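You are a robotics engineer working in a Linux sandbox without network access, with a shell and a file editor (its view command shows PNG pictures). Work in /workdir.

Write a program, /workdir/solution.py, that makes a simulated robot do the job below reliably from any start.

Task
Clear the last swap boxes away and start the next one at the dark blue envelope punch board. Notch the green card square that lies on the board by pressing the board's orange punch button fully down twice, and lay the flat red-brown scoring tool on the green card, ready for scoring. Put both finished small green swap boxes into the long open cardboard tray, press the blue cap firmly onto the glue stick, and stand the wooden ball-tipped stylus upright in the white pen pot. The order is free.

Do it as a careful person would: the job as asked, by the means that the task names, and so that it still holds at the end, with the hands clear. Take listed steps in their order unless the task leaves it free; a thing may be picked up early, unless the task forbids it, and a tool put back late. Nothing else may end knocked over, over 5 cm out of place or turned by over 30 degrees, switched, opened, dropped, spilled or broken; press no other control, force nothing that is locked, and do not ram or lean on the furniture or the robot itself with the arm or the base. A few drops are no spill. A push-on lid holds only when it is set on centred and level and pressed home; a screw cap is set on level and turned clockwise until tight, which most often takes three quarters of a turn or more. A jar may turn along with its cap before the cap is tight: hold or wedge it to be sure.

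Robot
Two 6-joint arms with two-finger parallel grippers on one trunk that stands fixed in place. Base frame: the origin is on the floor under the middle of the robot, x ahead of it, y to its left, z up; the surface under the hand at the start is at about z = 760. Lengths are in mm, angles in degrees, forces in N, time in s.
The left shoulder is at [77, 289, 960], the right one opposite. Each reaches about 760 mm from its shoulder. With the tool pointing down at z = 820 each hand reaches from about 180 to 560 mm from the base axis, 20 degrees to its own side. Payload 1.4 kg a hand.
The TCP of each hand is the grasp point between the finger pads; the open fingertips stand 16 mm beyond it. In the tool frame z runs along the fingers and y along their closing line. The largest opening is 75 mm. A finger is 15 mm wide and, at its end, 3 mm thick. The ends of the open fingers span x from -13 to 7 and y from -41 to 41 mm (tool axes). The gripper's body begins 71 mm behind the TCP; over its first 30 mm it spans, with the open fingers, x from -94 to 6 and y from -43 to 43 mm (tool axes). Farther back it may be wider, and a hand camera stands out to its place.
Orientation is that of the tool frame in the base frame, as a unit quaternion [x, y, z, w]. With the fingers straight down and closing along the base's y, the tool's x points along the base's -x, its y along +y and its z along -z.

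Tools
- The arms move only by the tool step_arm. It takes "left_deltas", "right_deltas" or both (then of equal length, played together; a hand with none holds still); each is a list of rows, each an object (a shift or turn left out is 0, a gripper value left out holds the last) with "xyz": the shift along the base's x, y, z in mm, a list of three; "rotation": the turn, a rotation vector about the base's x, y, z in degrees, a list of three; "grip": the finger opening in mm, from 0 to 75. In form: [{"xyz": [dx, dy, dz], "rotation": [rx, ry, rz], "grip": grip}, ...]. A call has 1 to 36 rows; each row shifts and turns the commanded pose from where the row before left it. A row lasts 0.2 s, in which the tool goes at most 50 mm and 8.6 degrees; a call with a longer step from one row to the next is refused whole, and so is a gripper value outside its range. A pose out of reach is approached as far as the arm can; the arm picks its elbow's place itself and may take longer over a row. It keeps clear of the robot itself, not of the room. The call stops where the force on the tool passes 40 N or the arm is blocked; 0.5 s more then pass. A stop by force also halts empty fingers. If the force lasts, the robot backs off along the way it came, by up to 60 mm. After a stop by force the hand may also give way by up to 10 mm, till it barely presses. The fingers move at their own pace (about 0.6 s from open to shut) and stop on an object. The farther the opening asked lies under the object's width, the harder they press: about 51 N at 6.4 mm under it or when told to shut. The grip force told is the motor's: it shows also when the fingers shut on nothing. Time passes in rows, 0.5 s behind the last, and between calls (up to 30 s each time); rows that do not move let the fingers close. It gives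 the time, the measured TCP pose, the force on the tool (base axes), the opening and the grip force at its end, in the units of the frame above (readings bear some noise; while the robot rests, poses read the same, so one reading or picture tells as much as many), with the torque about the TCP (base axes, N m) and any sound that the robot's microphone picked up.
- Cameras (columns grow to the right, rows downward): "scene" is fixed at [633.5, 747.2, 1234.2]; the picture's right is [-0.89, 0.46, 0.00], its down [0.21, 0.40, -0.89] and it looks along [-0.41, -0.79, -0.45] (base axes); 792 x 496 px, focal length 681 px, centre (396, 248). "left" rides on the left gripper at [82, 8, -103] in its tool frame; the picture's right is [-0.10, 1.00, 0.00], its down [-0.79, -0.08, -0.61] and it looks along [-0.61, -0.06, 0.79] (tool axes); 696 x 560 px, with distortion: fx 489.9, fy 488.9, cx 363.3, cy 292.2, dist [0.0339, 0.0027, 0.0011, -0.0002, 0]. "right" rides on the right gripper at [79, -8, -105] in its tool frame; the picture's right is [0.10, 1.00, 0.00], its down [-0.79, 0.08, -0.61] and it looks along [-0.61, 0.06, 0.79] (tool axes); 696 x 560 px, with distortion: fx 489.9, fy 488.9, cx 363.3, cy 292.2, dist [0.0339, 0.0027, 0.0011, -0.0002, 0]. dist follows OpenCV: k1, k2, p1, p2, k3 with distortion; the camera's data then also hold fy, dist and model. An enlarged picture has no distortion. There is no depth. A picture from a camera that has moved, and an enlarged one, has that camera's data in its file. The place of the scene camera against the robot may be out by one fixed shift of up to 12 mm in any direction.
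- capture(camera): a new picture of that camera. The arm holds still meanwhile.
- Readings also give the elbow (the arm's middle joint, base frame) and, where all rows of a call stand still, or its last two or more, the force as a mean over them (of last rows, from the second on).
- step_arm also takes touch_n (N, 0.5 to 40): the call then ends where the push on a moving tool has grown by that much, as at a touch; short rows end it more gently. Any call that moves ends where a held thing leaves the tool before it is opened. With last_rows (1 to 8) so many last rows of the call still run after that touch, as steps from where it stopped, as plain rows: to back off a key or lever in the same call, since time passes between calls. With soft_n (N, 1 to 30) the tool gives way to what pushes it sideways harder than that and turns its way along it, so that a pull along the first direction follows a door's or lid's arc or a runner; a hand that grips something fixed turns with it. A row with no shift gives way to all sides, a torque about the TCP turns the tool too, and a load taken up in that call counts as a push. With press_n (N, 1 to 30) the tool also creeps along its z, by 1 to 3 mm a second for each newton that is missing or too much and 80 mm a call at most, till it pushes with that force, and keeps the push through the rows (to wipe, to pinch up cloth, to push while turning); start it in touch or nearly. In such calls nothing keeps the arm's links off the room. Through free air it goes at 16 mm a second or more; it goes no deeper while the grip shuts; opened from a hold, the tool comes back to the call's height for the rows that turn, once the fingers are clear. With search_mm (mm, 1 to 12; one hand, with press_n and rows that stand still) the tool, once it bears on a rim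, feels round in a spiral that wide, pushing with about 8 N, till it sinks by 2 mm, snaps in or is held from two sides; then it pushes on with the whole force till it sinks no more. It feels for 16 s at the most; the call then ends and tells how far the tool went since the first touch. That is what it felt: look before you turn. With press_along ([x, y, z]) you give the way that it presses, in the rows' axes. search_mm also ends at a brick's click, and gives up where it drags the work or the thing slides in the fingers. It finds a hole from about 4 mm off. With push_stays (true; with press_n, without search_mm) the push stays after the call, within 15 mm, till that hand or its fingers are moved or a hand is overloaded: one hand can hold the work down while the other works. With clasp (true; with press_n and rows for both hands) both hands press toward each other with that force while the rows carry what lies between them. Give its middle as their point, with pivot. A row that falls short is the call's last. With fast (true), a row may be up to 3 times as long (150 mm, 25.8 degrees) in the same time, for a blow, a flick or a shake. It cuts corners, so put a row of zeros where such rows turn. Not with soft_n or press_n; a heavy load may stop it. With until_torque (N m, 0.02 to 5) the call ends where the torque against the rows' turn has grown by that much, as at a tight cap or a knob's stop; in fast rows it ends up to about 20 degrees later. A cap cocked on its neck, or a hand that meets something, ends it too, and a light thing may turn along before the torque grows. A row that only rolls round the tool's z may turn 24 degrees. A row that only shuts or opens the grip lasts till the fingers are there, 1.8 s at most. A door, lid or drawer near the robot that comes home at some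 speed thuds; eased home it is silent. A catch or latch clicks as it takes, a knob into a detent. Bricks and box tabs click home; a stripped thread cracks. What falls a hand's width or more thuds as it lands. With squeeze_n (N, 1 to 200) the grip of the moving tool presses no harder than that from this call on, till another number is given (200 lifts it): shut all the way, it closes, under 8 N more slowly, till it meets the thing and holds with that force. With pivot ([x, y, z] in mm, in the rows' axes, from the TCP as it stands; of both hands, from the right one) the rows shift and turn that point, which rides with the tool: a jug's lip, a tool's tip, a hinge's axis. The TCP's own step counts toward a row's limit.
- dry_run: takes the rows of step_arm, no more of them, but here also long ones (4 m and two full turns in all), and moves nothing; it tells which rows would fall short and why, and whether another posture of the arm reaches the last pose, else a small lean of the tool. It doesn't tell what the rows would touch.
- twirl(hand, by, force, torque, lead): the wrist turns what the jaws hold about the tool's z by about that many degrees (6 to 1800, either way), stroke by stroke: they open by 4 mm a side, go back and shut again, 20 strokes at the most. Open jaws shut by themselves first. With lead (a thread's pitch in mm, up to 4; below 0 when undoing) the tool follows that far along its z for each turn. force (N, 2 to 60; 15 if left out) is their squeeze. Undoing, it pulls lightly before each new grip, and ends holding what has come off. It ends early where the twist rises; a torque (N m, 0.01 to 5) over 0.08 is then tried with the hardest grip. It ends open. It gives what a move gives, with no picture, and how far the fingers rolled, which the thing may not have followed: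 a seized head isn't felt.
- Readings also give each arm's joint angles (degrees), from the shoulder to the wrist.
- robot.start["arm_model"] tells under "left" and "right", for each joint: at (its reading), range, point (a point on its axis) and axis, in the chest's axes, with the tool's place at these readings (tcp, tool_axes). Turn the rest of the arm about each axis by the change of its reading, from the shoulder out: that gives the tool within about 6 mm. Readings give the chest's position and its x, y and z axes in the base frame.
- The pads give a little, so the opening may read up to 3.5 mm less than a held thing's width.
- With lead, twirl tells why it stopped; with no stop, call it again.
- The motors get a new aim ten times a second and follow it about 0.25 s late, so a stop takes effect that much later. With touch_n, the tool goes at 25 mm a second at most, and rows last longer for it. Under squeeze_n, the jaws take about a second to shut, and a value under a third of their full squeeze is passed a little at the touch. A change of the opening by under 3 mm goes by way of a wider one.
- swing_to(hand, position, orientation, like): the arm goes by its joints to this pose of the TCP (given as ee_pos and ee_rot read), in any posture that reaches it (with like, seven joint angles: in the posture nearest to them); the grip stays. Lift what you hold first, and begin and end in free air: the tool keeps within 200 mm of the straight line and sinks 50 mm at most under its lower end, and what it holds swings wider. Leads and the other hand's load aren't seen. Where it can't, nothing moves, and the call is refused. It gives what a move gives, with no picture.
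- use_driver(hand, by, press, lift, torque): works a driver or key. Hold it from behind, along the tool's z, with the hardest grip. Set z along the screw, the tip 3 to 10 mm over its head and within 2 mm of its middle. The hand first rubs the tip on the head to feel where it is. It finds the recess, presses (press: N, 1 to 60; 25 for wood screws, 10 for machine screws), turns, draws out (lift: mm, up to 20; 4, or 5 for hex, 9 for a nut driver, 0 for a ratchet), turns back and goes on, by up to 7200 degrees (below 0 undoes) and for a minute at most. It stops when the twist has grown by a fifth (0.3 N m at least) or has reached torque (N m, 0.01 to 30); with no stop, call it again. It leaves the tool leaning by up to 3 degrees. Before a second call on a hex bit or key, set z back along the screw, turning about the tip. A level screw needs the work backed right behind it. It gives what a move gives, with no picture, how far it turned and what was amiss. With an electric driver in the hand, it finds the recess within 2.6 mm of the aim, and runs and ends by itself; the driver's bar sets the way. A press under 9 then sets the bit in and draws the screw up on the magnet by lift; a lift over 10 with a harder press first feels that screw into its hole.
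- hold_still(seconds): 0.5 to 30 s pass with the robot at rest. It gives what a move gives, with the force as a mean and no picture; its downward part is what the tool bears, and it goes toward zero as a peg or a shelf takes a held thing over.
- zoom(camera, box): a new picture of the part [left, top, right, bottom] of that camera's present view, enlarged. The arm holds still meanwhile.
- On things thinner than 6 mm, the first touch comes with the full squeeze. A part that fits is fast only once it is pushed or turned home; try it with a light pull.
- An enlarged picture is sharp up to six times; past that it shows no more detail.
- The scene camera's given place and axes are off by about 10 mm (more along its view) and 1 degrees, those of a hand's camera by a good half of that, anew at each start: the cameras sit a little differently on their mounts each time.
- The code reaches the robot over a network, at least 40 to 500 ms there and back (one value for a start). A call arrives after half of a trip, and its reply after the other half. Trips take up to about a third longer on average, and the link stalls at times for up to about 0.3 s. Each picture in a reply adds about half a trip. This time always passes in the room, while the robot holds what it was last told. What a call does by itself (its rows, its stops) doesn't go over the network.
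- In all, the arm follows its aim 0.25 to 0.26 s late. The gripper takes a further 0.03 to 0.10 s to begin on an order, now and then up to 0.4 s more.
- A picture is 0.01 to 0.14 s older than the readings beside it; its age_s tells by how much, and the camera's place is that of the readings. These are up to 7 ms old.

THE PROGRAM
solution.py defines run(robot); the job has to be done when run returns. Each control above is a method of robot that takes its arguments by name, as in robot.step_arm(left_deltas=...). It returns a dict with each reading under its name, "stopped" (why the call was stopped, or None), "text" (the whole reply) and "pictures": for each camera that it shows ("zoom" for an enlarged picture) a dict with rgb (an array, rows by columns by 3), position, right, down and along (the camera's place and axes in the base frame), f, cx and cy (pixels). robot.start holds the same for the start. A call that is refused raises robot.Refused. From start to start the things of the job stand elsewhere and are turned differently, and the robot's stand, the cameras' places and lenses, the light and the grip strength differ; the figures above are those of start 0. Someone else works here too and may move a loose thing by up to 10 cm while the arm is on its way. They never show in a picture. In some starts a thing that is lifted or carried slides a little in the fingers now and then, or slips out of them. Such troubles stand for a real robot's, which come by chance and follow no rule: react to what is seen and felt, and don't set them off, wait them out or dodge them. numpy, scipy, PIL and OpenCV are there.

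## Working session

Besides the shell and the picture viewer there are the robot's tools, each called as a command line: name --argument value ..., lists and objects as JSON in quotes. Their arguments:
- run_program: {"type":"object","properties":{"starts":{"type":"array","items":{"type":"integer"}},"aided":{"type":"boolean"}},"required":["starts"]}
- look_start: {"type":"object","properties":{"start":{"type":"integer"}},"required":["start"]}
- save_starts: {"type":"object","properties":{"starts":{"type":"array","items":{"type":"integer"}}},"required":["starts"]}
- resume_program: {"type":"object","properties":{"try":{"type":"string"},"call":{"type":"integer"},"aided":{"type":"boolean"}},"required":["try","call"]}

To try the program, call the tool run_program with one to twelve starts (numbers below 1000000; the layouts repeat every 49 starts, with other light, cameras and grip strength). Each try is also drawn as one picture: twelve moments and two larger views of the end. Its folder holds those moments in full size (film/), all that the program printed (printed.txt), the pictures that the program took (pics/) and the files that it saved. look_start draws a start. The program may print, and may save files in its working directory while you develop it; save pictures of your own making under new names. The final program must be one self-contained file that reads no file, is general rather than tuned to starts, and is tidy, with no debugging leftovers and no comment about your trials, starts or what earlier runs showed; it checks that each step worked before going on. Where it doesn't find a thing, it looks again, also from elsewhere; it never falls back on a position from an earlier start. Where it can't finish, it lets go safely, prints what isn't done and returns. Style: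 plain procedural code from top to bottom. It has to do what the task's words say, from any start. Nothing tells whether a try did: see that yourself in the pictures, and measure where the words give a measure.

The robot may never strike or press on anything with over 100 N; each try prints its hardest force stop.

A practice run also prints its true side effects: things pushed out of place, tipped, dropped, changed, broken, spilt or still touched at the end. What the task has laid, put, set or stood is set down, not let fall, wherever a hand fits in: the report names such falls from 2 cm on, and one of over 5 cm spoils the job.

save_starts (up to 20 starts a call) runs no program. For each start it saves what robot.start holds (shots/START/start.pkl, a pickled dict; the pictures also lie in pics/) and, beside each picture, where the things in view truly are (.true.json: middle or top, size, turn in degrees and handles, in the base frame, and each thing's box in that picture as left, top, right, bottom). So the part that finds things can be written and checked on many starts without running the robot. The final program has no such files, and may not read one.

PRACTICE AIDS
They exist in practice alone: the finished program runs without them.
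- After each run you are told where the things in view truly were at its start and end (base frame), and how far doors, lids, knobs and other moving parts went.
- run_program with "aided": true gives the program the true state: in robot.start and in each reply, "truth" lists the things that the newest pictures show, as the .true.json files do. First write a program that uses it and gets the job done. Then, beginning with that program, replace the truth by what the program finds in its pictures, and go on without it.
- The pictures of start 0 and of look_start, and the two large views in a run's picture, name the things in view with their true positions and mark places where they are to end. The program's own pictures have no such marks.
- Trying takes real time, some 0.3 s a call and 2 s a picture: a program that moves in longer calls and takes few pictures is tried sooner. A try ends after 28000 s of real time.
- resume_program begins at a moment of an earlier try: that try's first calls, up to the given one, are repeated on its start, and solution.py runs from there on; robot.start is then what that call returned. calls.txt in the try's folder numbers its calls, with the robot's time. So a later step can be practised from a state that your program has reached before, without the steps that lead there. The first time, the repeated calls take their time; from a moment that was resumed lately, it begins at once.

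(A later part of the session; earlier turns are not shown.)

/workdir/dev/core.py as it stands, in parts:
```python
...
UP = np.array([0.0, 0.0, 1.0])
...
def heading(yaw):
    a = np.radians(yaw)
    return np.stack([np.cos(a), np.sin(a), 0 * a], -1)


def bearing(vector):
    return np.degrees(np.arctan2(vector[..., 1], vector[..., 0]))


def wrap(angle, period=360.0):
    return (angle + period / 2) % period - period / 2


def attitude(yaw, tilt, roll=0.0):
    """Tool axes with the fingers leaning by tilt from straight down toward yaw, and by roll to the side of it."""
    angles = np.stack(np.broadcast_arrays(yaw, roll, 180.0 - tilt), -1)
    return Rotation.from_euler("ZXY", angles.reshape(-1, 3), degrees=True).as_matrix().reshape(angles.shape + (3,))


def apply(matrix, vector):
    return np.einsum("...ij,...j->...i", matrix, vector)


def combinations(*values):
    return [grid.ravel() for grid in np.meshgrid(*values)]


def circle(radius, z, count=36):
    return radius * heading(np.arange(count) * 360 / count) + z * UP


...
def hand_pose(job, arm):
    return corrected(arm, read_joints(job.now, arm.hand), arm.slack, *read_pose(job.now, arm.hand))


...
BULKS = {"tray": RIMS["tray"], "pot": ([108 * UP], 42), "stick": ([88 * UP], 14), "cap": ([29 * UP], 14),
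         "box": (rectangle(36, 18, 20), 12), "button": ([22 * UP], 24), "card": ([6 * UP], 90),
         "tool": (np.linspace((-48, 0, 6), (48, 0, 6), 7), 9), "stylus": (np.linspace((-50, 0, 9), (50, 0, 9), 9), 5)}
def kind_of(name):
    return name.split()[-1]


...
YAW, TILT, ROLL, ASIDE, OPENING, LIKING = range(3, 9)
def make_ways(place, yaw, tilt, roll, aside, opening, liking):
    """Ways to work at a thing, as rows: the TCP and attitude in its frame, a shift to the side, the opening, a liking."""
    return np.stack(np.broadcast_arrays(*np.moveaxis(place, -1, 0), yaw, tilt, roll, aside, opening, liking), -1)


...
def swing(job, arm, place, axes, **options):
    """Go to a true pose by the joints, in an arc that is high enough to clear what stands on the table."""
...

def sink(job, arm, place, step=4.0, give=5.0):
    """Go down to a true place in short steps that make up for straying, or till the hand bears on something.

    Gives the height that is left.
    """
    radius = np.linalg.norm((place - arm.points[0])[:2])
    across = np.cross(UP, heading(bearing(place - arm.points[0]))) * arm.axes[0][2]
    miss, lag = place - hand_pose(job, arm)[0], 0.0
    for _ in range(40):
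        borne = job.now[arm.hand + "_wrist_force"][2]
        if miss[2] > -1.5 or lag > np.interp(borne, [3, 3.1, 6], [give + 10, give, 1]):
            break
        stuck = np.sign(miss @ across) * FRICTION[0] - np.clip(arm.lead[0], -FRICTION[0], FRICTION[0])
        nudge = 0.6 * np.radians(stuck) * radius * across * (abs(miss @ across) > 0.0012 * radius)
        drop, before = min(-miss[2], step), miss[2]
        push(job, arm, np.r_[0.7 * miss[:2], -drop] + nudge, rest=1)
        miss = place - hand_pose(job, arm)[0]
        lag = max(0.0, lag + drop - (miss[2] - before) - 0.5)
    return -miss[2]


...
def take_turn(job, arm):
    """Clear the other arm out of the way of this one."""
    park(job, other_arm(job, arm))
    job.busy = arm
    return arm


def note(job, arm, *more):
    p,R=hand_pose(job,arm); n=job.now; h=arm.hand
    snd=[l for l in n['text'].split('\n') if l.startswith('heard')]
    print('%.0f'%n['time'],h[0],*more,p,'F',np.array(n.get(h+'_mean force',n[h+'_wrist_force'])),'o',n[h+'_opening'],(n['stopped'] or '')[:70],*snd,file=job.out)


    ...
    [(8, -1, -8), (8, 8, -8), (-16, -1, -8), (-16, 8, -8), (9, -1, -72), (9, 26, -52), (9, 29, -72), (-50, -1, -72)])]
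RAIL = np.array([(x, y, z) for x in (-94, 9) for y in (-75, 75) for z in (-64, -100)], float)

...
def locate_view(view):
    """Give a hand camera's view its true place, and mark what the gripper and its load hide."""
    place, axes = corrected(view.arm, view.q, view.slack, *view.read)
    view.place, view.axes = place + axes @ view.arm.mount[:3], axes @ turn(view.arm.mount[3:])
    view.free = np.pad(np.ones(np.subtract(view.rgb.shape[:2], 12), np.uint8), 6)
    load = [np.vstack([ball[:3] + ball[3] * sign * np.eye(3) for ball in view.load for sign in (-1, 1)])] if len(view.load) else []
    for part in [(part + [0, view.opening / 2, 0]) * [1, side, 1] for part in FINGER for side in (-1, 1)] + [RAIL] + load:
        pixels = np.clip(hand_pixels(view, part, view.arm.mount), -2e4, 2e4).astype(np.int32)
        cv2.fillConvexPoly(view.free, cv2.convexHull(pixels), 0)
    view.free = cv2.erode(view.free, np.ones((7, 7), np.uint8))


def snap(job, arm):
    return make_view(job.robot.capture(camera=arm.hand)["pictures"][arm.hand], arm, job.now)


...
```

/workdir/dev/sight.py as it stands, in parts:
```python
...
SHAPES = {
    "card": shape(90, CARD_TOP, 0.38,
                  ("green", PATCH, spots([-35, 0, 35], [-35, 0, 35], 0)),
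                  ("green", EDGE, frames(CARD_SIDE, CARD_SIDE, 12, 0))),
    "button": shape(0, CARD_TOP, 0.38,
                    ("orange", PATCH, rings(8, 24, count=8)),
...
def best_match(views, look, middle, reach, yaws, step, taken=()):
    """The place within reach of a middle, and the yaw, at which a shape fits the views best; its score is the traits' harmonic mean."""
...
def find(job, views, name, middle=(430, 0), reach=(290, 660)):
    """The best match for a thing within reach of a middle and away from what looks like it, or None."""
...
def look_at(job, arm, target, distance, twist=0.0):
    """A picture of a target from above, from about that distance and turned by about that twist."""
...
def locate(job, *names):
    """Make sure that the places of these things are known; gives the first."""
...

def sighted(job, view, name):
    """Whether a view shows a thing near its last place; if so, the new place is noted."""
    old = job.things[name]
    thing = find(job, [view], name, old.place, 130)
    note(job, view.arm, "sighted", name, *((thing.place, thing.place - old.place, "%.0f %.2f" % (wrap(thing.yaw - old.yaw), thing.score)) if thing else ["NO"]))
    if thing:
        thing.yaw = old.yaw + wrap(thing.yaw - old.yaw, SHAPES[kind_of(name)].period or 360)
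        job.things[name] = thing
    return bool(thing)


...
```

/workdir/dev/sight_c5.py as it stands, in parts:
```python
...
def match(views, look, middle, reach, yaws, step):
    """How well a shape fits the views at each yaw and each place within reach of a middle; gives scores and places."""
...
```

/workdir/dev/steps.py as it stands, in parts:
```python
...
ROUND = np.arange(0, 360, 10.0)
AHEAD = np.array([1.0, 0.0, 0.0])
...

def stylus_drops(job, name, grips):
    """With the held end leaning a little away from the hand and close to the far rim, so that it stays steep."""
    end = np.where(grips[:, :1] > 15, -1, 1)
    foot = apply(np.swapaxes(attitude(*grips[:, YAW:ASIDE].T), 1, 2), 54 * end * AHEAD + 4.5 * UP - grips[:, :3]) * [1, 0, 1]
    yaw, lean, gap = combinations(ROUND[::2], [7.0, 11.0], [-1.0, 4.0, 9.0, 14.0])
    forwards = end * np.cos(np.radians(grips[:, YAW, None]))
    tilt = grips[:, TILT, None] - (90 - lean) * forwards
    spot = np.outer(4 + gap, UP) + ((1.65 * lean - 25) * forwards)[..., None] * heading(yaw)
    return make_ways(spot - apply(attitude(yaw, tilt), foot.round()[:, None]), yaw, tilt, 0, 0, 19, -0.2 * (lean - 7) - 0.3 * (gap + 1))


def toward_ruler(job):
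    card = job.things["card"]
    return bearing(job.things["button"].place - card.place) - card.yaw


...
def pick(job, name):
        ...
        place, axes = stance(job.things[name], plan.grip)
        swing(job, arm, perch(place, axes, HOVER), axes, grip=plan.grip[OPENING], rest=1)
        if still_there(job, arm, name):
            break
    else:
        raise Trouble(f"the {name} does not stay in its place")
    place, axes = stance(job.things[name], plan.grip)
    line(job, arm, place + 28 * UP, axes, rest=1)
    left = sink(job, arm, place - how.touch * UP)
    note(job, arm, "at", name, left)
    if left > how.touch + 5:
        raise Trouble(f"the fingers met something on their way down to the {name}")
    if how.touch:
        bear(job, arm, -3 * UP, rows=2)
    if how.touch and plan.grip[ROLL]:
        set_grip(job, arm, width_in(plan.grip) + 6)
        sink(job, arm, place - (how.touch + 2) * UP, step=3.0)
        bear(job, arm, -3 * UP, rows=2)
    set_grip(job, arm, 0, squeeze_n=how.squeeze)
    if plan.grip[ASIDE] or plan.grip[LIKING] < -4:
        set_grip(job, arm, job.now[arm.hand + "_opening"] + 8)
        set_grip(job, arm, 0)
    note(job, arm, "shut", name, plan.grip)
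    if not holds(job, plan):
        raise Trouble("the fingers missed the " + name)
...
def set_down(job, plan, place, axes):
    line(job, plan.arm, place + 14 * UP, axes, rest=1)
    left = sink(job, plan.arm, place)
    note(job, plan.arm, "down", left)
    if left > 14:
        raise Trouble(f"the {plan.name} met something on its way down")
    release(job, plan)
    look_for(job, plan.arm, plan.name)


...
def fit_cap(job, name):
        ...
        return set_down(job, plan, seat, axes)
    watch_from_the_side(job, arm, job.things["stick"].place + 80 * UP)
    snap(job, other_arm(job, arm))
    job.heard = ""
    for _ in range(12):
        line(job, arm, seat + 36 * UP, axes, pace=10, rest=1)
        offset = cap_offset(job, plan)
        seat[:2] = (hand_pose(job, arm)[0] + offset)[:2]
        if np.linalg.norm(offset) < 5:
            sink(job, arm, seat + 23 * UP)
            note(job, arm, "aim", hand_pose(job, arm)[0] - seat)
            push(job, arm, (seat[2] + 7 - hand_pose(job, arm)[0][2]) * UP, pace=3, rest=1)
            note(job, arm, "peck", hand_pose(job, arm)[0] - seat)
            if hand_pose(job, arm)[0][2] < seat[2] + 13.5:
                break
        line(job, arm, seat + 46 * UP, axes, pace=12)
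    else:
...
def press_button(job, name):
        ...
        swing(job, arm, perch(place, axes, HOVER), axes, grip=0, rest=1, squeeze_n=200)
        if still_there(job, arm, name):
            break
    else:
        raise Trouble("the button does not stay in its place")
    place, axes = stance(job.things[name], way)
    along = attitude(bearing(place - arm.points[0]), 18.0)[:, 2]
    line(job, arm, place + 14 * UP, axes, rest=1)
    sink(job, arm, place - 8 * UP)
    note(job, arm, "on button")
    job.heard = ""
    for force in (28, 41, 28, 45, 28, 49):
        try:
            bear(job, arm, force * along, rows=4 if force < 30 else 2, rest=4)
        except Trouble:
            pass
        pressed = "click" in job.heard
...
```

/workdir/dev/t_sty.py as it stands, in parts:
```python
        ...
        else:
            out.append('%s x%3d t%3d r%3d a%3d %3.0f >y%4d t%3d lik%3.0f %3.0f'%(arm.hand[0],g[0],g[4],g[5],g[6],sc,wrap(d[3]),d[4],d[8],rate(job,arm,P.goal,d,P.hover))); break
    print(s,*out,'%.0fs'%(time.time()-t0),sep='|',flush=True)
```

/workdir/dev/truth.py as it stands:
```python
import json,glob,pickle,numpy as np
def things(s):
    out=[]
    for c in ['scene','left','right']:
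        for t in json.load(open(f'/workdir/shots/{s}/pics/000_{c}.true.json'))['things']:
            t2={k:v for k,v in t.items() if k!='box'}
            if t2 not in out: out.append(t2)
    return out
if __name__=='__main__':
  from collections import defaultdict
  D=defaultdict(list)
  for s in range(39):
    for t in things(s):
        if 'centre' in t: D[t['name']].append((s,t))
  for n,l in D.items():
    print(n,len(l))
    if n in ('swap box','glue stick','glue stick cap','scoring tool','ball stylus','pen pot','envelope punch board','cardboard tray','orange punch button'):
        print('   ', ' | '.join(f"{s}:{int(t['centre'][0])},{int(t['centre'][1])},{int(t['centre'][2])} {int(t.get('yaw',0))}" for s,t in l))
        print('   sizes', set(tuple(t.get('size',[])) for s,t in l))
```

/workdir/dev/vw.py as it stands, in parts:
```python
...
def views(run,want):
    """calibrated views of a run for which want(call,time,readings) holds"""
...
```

View /workdir/view/a.png

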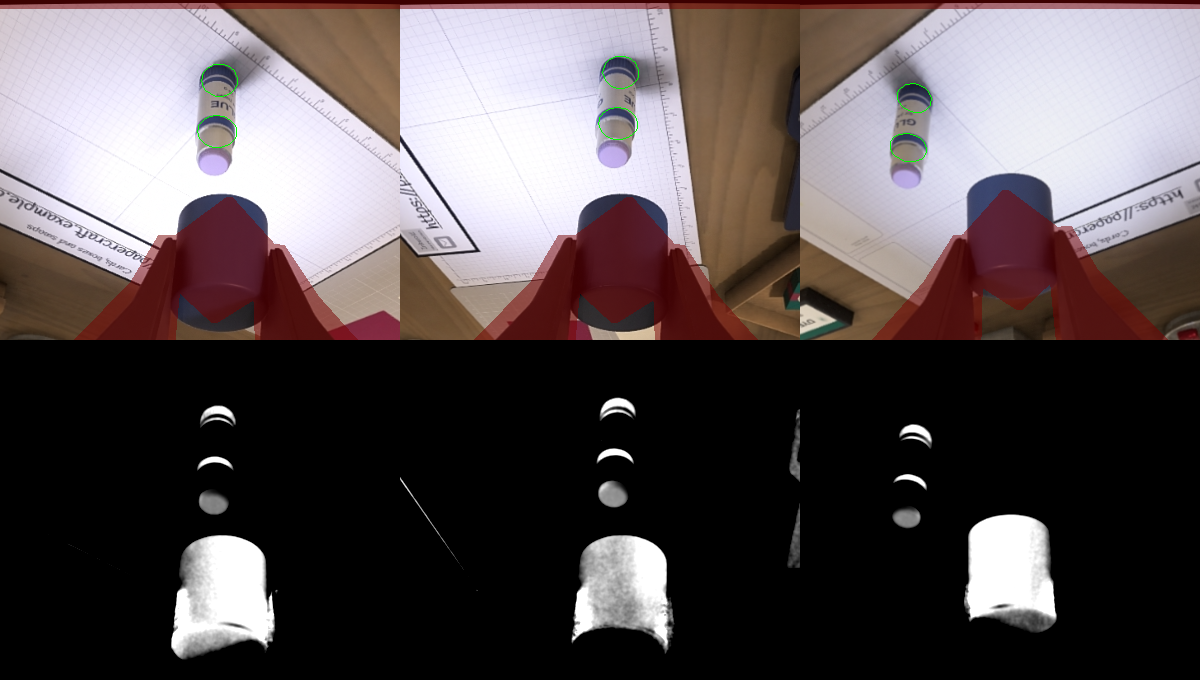

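```bash
cd /workdir; ulimit -v 3000000; python - <<'E'
s=open('dev/core.py').read()
a=s.index("def sink(job, arm, place"); b=s.index("        stuck = np.sign(miss @ across)")
s=s[:a]+'''def sink(job, arm, place, beyond=0.0, step=4.0):
    """Go down to a true place, or up to so far beyond it, in short steps that make up for straying, till the hand bears on something.

    Gives the height over the place at which it ends.
    """
    radius, place = np.linalg.norm((place - arm.points[0])[:2]), place - beyond * UP
    across = np.cross(UP, heading(bearing(place - arm.points[0]))) * arm.axes[0][2]
    miss, lag = place - hand_pose(job, arm)[0], 0.0
    for _ in range(40):
        borne, early = job.now[arm.hand + "_wrist_force"][2], -miss[2] > beyond + 3
        if miss[2] > -1.5 or lag > np.interp(borne, [3, 3.1, 6], [15, 5, 1]) + 3.5 * early:
            break
'''+s[b:]
s=s.replace("    return -miss[2]\n","    return -miss[2] - beyond\n")
s=s.replace('''    load = [np.vstack([ball[:3] + ball[3] * sign * np.eye(3) for ball in view.load for sign in (-1, 1)])] if len(view.load) else []
''','''    load = [np.vstack([ball[:3] + 1.1 * ball[3] * SPHERE for ball in view.load])] if len(view.load) else []
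''')
s=s.replace('''RAIL = np.array(''','''SPHERE = np.vstack([circle(np.sqrt(1 - z ** 2), z, 12) for z in (-0.95, -0.55, 0, 0.55, 0.95)])
RAIL = np.array(''')
open('dev/core.py','w').write(s)

s=open('dev/steps.py').read()
s=s.replace('''    left = sink(job, arm, place - how.touch * UP)
    note(job, arm, "at", name, left)
    if left > how.touch + 5:''','''    left = sink(job, arm, place, how.touch)
    note(job, arm, "at", name, left)
    if left > 5:''')
s=s.replace("sink(job, arm, place - (how.touch + 2) * UP, step=3.0)","sink(job, arm, place - 2 * UP, how.touch, step=3.0)")
s=s.replace("sink(job, arm, place - 8 * UP)","sink(job, arm, place, 8)")
s=s.replace("    left = sink(job, plan.arm, place)\n","    left = sink(job, plan.arm, place, 6 if plan.goal == \"pot\" else 1)\n")
a=s.index("def stylus_drops("); b=s.index("def toward_ruler")
s=s[:a]+'''def stylus_drops(job, name, grips):
    """With the free end on the pot's floor and the held end leaning a little away from the hand, close to the far rim."""
    end = np.where(grips[:, :1] > 15, -1, 1)
    foot = apply(np.swapaxes(attitude(*grips[:, YAW:ASIDE].T), 1, 2), 54 * end * AHEAD + 4.5 * UP - grips[:, :3]) * [1, 0, 1]
    yaw, lean, top = combinations(ROUND, [9.0, 12.0, 15.0, 18.0, 21.0], [25.0, 29.0])
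    forwards = end * np.cos(np.radians(grips[:, YAW, None]))
    tilt = grips[:, TILT, None] - (90 - lean) * forwards
    spot = 4 * UP + ((1.7 * lean - top) * forwards)[..., None] * heading(yaw)
    return make_ways(spot - apply(attitude(yaw, tilt), foot.round()[:, None]), yaw, tilt, 0, 0, 19, 0.5 * (top - 29 - lean + 12))


'''+s[b:]
open('dev/steps.py','w').write(s)

s=open('dev/sight.py').read()
a=s.index("def sighted("); 
s=s[:a]+'''def alike(one, other):
    return np.linalg.norm(one.place - other.place) < 12 and abs(wrap(one.yaw - other.yaw)) < 10


def sighted(job, view, name):
    """Whether a view shows a thing about where it was; wherever near there it shows, that place is noted."""
    old, period = job.things[name], SHAPES[kind_of(name)].period
    thing = find(job, [view], name, old.place, 12) or find(job, [view], name, old.place, 130)
    note(job, view.arm, "sighted", name, *((thing.place, thing.place - old.place, "%.0f %.2f" % (wrap(thing.yaw - old.yaw), thing.score)) if thing else ["NO"]))
    if thing:
        thing.yaw = old.yaw + (period and wrap(thing.yaw - old.yaw, period))
        job.things[name] = thing
    return bool(thing) and alike(old, thing)


def look_for(job, arm, name):
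    """Look at a thing from above till a view bears out its last place, and round the table if none does."""
    for twist in (0.0, 50.0, -50.0):
        thing = locate(job, name)
        middle = thing.place + (70 * UP if thing is job.things.get("pot") else BULKS[kind_of(name)][0][0] * UP / 2)
        if sighted(job, look_at(job, arm, middle, 330 + SHAPES[kind_of(name)].radius / 2, twist), name):
            break
    else:
        del job.things[name]
    return locate(job, name)


def still_there(job, arm, name):
    """Whether a thing is about where it was; if so, the hand ends as it stood."""
    old, pose, opening = job.things[name], hand_pose(job, arm), job.now[arm.hand + "_opening"]
    if sighted(job, snap(job, arm), name):
        return True
    if alike(old, job.things[name]) or np.linalg.norm(job.things[name].place - old.place) < 12:
        job.things[name] = old
    if not alike(old, look_for(job, arm, name)):
        return False
    swing(job, take_turn(job, arm), *pose, grip=opening, rest=1)
    return True
'''
s=s.replace("    if alike(old, job.things[name]) or np.linalg.norm(","    if np.linalg.norm(")
open('dev/sight.py','w').write(s)
E
sed -i "s/>y%4d t%3d lik%3.0f/>y%4d t%3d lik%4.1f/" dev/t_sty.py
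(timeout 500 python dev/t_sty.py 1 $(seq 0 19) > /tmp/a.txt & timeout 500 python dev/t_sty.py 2 $(seq 20 38) > /tmp/b.txt; wait); cat /tmp/a.txt /tmp/b.txt | cut -d'|' -f1,3-
```

```text
0|r x-34 t-12 r  0 a  0   7 >y  10 t 66 lik 0.0   1|8s
1|r x 29 t-18 r  0 a  0   6 >y  30 t 57 lik-1.5   1|7s
2|r x  2 t  0 r  0 a  0  10 dir -5 RELAY|l x-35 t-18 r  0 a  0   7 >y -50 t 63 lik-0.5   4|41s
3|r x-35 t-18 r  7 a  0   5 >y  20 t 63 lik 1.5   4|7s
4|r x 31 t  6 r  0 a  0   5 dir-inf RELAY|l x-35 t-18 r  0 a  0   7 >y -40 t 63 lik-0.5   4|28s
5|r x-35 t-18 r  0 a  0   9 >y  30 t 63 lik-0.5   3|8s
6|r x-35 t-18 r  0 a  0   7 >y  20 t 63 lik-0.5   3|11s
7|r x-38 t 12 r  0 a  0   7 dir -9 RELAY|l x-35 t-18 r  0 a  0   7 >y -50 t 63 lik-0.5   4|26s
8|r x  0 t -6 r  0 a  0  10 dir -7 RELAY|l x-35 t-18 r  0 a  0   7 >y -60 t 63 lik-0.5   4|35s
9|r x -5 t 18 r  0 a  0   4 dir-inf RELAY|l x-35 t-18 r  0 a  0   7 >y -50 t 63 lik-0.5   4|26s
10|r x-35 t-18 r  0 a  0   6 >y  20 t 63 lik-0.5   3|10s
11|r x-35 t-18 r  0 a  0   9 >y  20 t 63 lik-0.5   3|6s
12|r x 29 t-18 r  0 a  0   6 >y  30 t 57 lik-1.5   1|6s
13|r x-36 t  0 r  0 a  0  10 dir -5 RELAY|l x-35 t-18 r  0 a  0   7 >y -50 t 63 lik-0.5   4|35s
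14|r x  2 t  0 r  0 a  0  10 dir -4 RELAY|l x-35 t-18 r  0 a  0   7 >y -50 t 63 lik-0.5   4|42s
15|r x-36 t  0 r  0 a  0  10 dir-inf RELAY|l x-35 t-18 r  0 a  0   7 >y -50 t 63 lik-0.5   4|35s
16|r x 29 t-18 r  0 a 14  -3 >y  20 t 57 lik-1.5   2|9s
17|r x-36 t  0 r  7 a  0   5 dir-inf RELAY|l x-35 t-18 r  0 a  0  10 >y -50 t 63 lik-0.5   4|30s
18|r x 29 t-18 r  0 a  0   6 >y  30 t 57 lik-1.5   2|7s
19|r x-35 t-18 r  0 a  0   6 >y  30 t 63 lik-0.5   3|11s
20|r x-36 t  0 r  0 a  0  10 dir-inf RELAY|l x-35 t-18 r  0 a  0   7 >y -40 t 63 lik-0.5   4|36s
21|r x 30 t  0 r  0 a  0   5 dir-inf RELAY|l x-35 t-18 r  0 a  0   7 >y -50 t 63 lik-0.5   4|30s
22|r x-35 t-18 r  0 a  0   7 >y  10 t 63 lik-0.5   2|9s
23|r x-35 t-18 r  0 a  0   9 >y  30 t 63 lik-0.5   3|8s
24|r x-34 t-12 r  0 a  0   9 >y  20 t 66 lik 0.0   1|7s
25|r x-35 t-18 r  0 a  0   8 >y  20 t 63 lik-0.5   3|10s
26|r x-36 t  0 r  0 a  0  10 dir-inf RELAY|l x-35 t-18 r  0 a  0   7 >y -40 t 63 lik-0.5   4|32s
27|r x-34 t-12 r  7 a  0  -0 >y  10 t 63 lik-1.5   1|6s
28|r x 29 t-18 r  0 a  0   3 >y   0 t 54 lik-3.0  -1|5s
29|r x-35 t-18 r  0 a  0   6 >y  20 t 63 lik-0.5   2|10s
30|r x-36 t  0 r  0 a  0  10 dir-inf RELAY|l x-35 t-18 r  0 a  0   7 >y -50 t 63 lik-0.5   4|34s
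31|r x-33 t -6 r  0 a -7   5 >y  20 t 66 lik-3.0  -5|6s
32|r x-35 t-18 r  0 a  0   6 >y  30 t 63 lik-0.5   3|8s
33|r x 24 t  6 r  0 a  0   4 dir-inf RELAY|l x-35 t-18 r  0 a  0   7 >y -40 t 63 lik-0.5   4|25s
34|r x-37 t  6 r  0 a  0   8 dir -9 RELAY|l x-35 t-18 r  0 a  0   7 >y -60 t 63 lik-0.5   4|28s
35|r x 28 t-12 r  0 a  0   7 >y  30 t 57 lik-4.5  -4|7s
36|r x  4 t 12 r  0 a  0   8 dir-inf RELAY|l x-35 t-18 r  0 a  0   8 >y -50 t 63 lik-0.5   4|28s
37|r x-35 t-18 r  0 a  0   7 >y  30 t 63 lik-0.5   4|11s
38|r x  3 t  6 r  0 a  0   8 dir-inf RELAY|l x-35 t-18 r  0 a  0   7 >y -50 t 63 lik-0.5   4|32s
```

```bash
cd /workdir; ulimit -v 3000000; python - <<'E'
s=open('dev/sight.py').read()
s=s.replace('''    thing = find(job, [view], name, old.place, 12) or find(job, [view], name, old.place, 130)
''','''    thing = max(filter(None, [find(job, [view], name, old.place, reach) for reach in (6, 130)]), key=lambda one: one.score, default=None)
''')
s=s.replace('''    if np.linalg.norm(job.things[name].place - old.place) < 12:
        job.things[name] = old
''','')
open('dev/sight.py','w').write(s)
s=open('dev/steps.py').read()
s=s.replace("combinations(ROUND, [9.0, 12.0,","combinations(np.arange(5, 360, 15.0), [9.0, 12.0,")
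open('dev/steps.py','w').write(s)
E
cat > dev/t_hover.py <<'E'
import sys,re; sys.path.insert(0,'/workdir/dev')
from vw import *
ims=[]
for run in sys.argv[1:]:
    T=open(f'/workdir/runs/{run}/out.txt').read().split('\n'); ev=[]
    for l in T:
        m=re.match(r'(\d+) (\w) sighted (tray|pot|stick|card) \[([^\]]*)\] \[',l)
        if m: ev.append((int(m[1]),m[3],np.array(m[4].split(),float)))
    ty=[float(re.search(r'\] (-?\d+) ',l)[1]) for l in T if l.startswith('      tray')][0]
    V=views(run,lambda i,t,r:any(e[0]+1<t<e[0]+16 for e in ev))
    for t,n,p in ev:
        for v in [v for v in V if t+1<v.time<t+16 and not v.zoom][:2 if n=='stick' else 1]:
            job=SimpleNamespace(things={}); 
            b=best_match([v],SHAPES[n],p,6,[ty if n=='tray' else 0.],1.0); w=best_match([v],SHAPES[n],p+[50,50,0],25,[ty if n=='tray' else 0.],2.0)
            print(run[4:],n[:4],v.arm.hand[0],(b.place-p)[:2].round(),'%.2f/%.2f'%(b.score,w.score),end='; ')
            if run==sys.argv[1]: ims.append(cv2.resize(v.rgb,None,fx=.6,fy=.6,interpolation=cv2.INTER_AREA))
    print()
ims+=[0*ims[0]]*(-len(ims)%4)
cv2.imwrite('/workdir/view/a.png',np.vstack([np.hstack(ims[i:i+4]) for i in range(0,len(ims),4)])[...,::-1])
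E
timeout 300 python dev/t_hover.py 033_start38 033_start1 033_start2 033_start31 032_start14 | sed 's/start[0-9]* //g'
```

```text
tray l [0. 0.] 0.24/0.12; tray l [ 0. -2.] 0.21/0.10; stic r [0. 0.] 0.10/0.46; stic l [-3.  1.] 0.64/0.10; card r [1. 1.] 0.72/0.10; pot l [0. 0.] 0.10/0.10; card l [ 1. -2.] 0.59/0.10; 
tray l [ 0. -2.] 0.28/0.24; tray l [2. 1.] 0.53/0.30; stic l [0. 0.] 0.10/0.10; stic r [-1. -3.] 0.65/0.10; pot r [0. 0.] 0.10/0.10; card r [-1.  0.] 0.58/0.10; 
tray l [ 1. -1.] 0.20/0.17; tray l [3. 1.] 0.47/0.16; stic r [0. 0.] 0.10/0.49; stic l [-2. -1.] 0.68/0.10; card r [-2.  2.] 0.48/0.10; card r [-1.  0.] 0.56/0.16; pot l [0. 0.] 0.10/0.10; 
tray l [0. 0.] 0.27/0.10; tray l [-1.  2.] 0.45/0.14; stic l [0. 0.] 0.10/0.10; stic r [-3. -5.] 0.51/0.18; pot r [0. 0.] 0.10/0.10; card r [-1.  0.] 0.51/0.10; 
tray l [-2. -3.] 0.20/0.19; tray l [1. 0.] 0.44/0.26; stic r [0. 0.] 0.10/0.28; stic l [-3.  2.] 0.65/0.10; card r [0. 0.] 0.57/0.10; card r [-1.  0.] 0.43/0.10; pot l [0. 0.] 0.10/0.10; card r [ 0. -1.] 0.67/0.10; 
```

View /workdir/view/a.png

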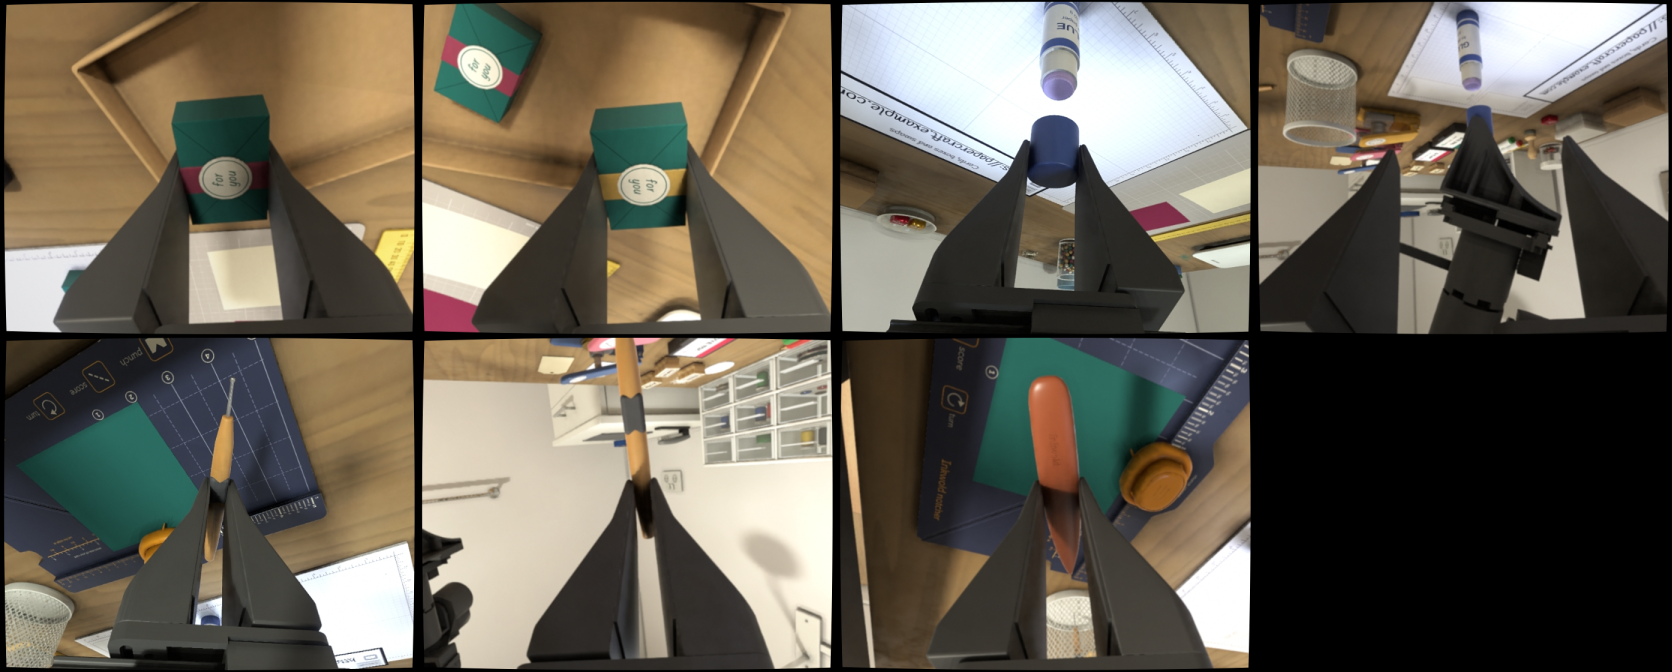

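```bash
cd /workdir; wc -l dev/core.py dev/sight.py dev/steps.py; cat solution.py
```

```text
  665 dev/core.py
  301 dev/sight.py
  458 dev/steps.py
 1424 total
import sys,pickle,traceback; sys.path.insert(0,'/workdir/dev')
import steps,numpy as np
from lib import Log
np.set_printoptions(precision=1,suppress=True,linewidth=200)
def run(robot):
    rb=Log(robot)
    try:
        job=steps.run(rb)
        pickle.dump((job.arms,np.zeros(3)),open('arms.pkl','wb'))
    except Exception:
        traceback.print_exc(file=sys.stdout)
    finally:
        rb.save()
```

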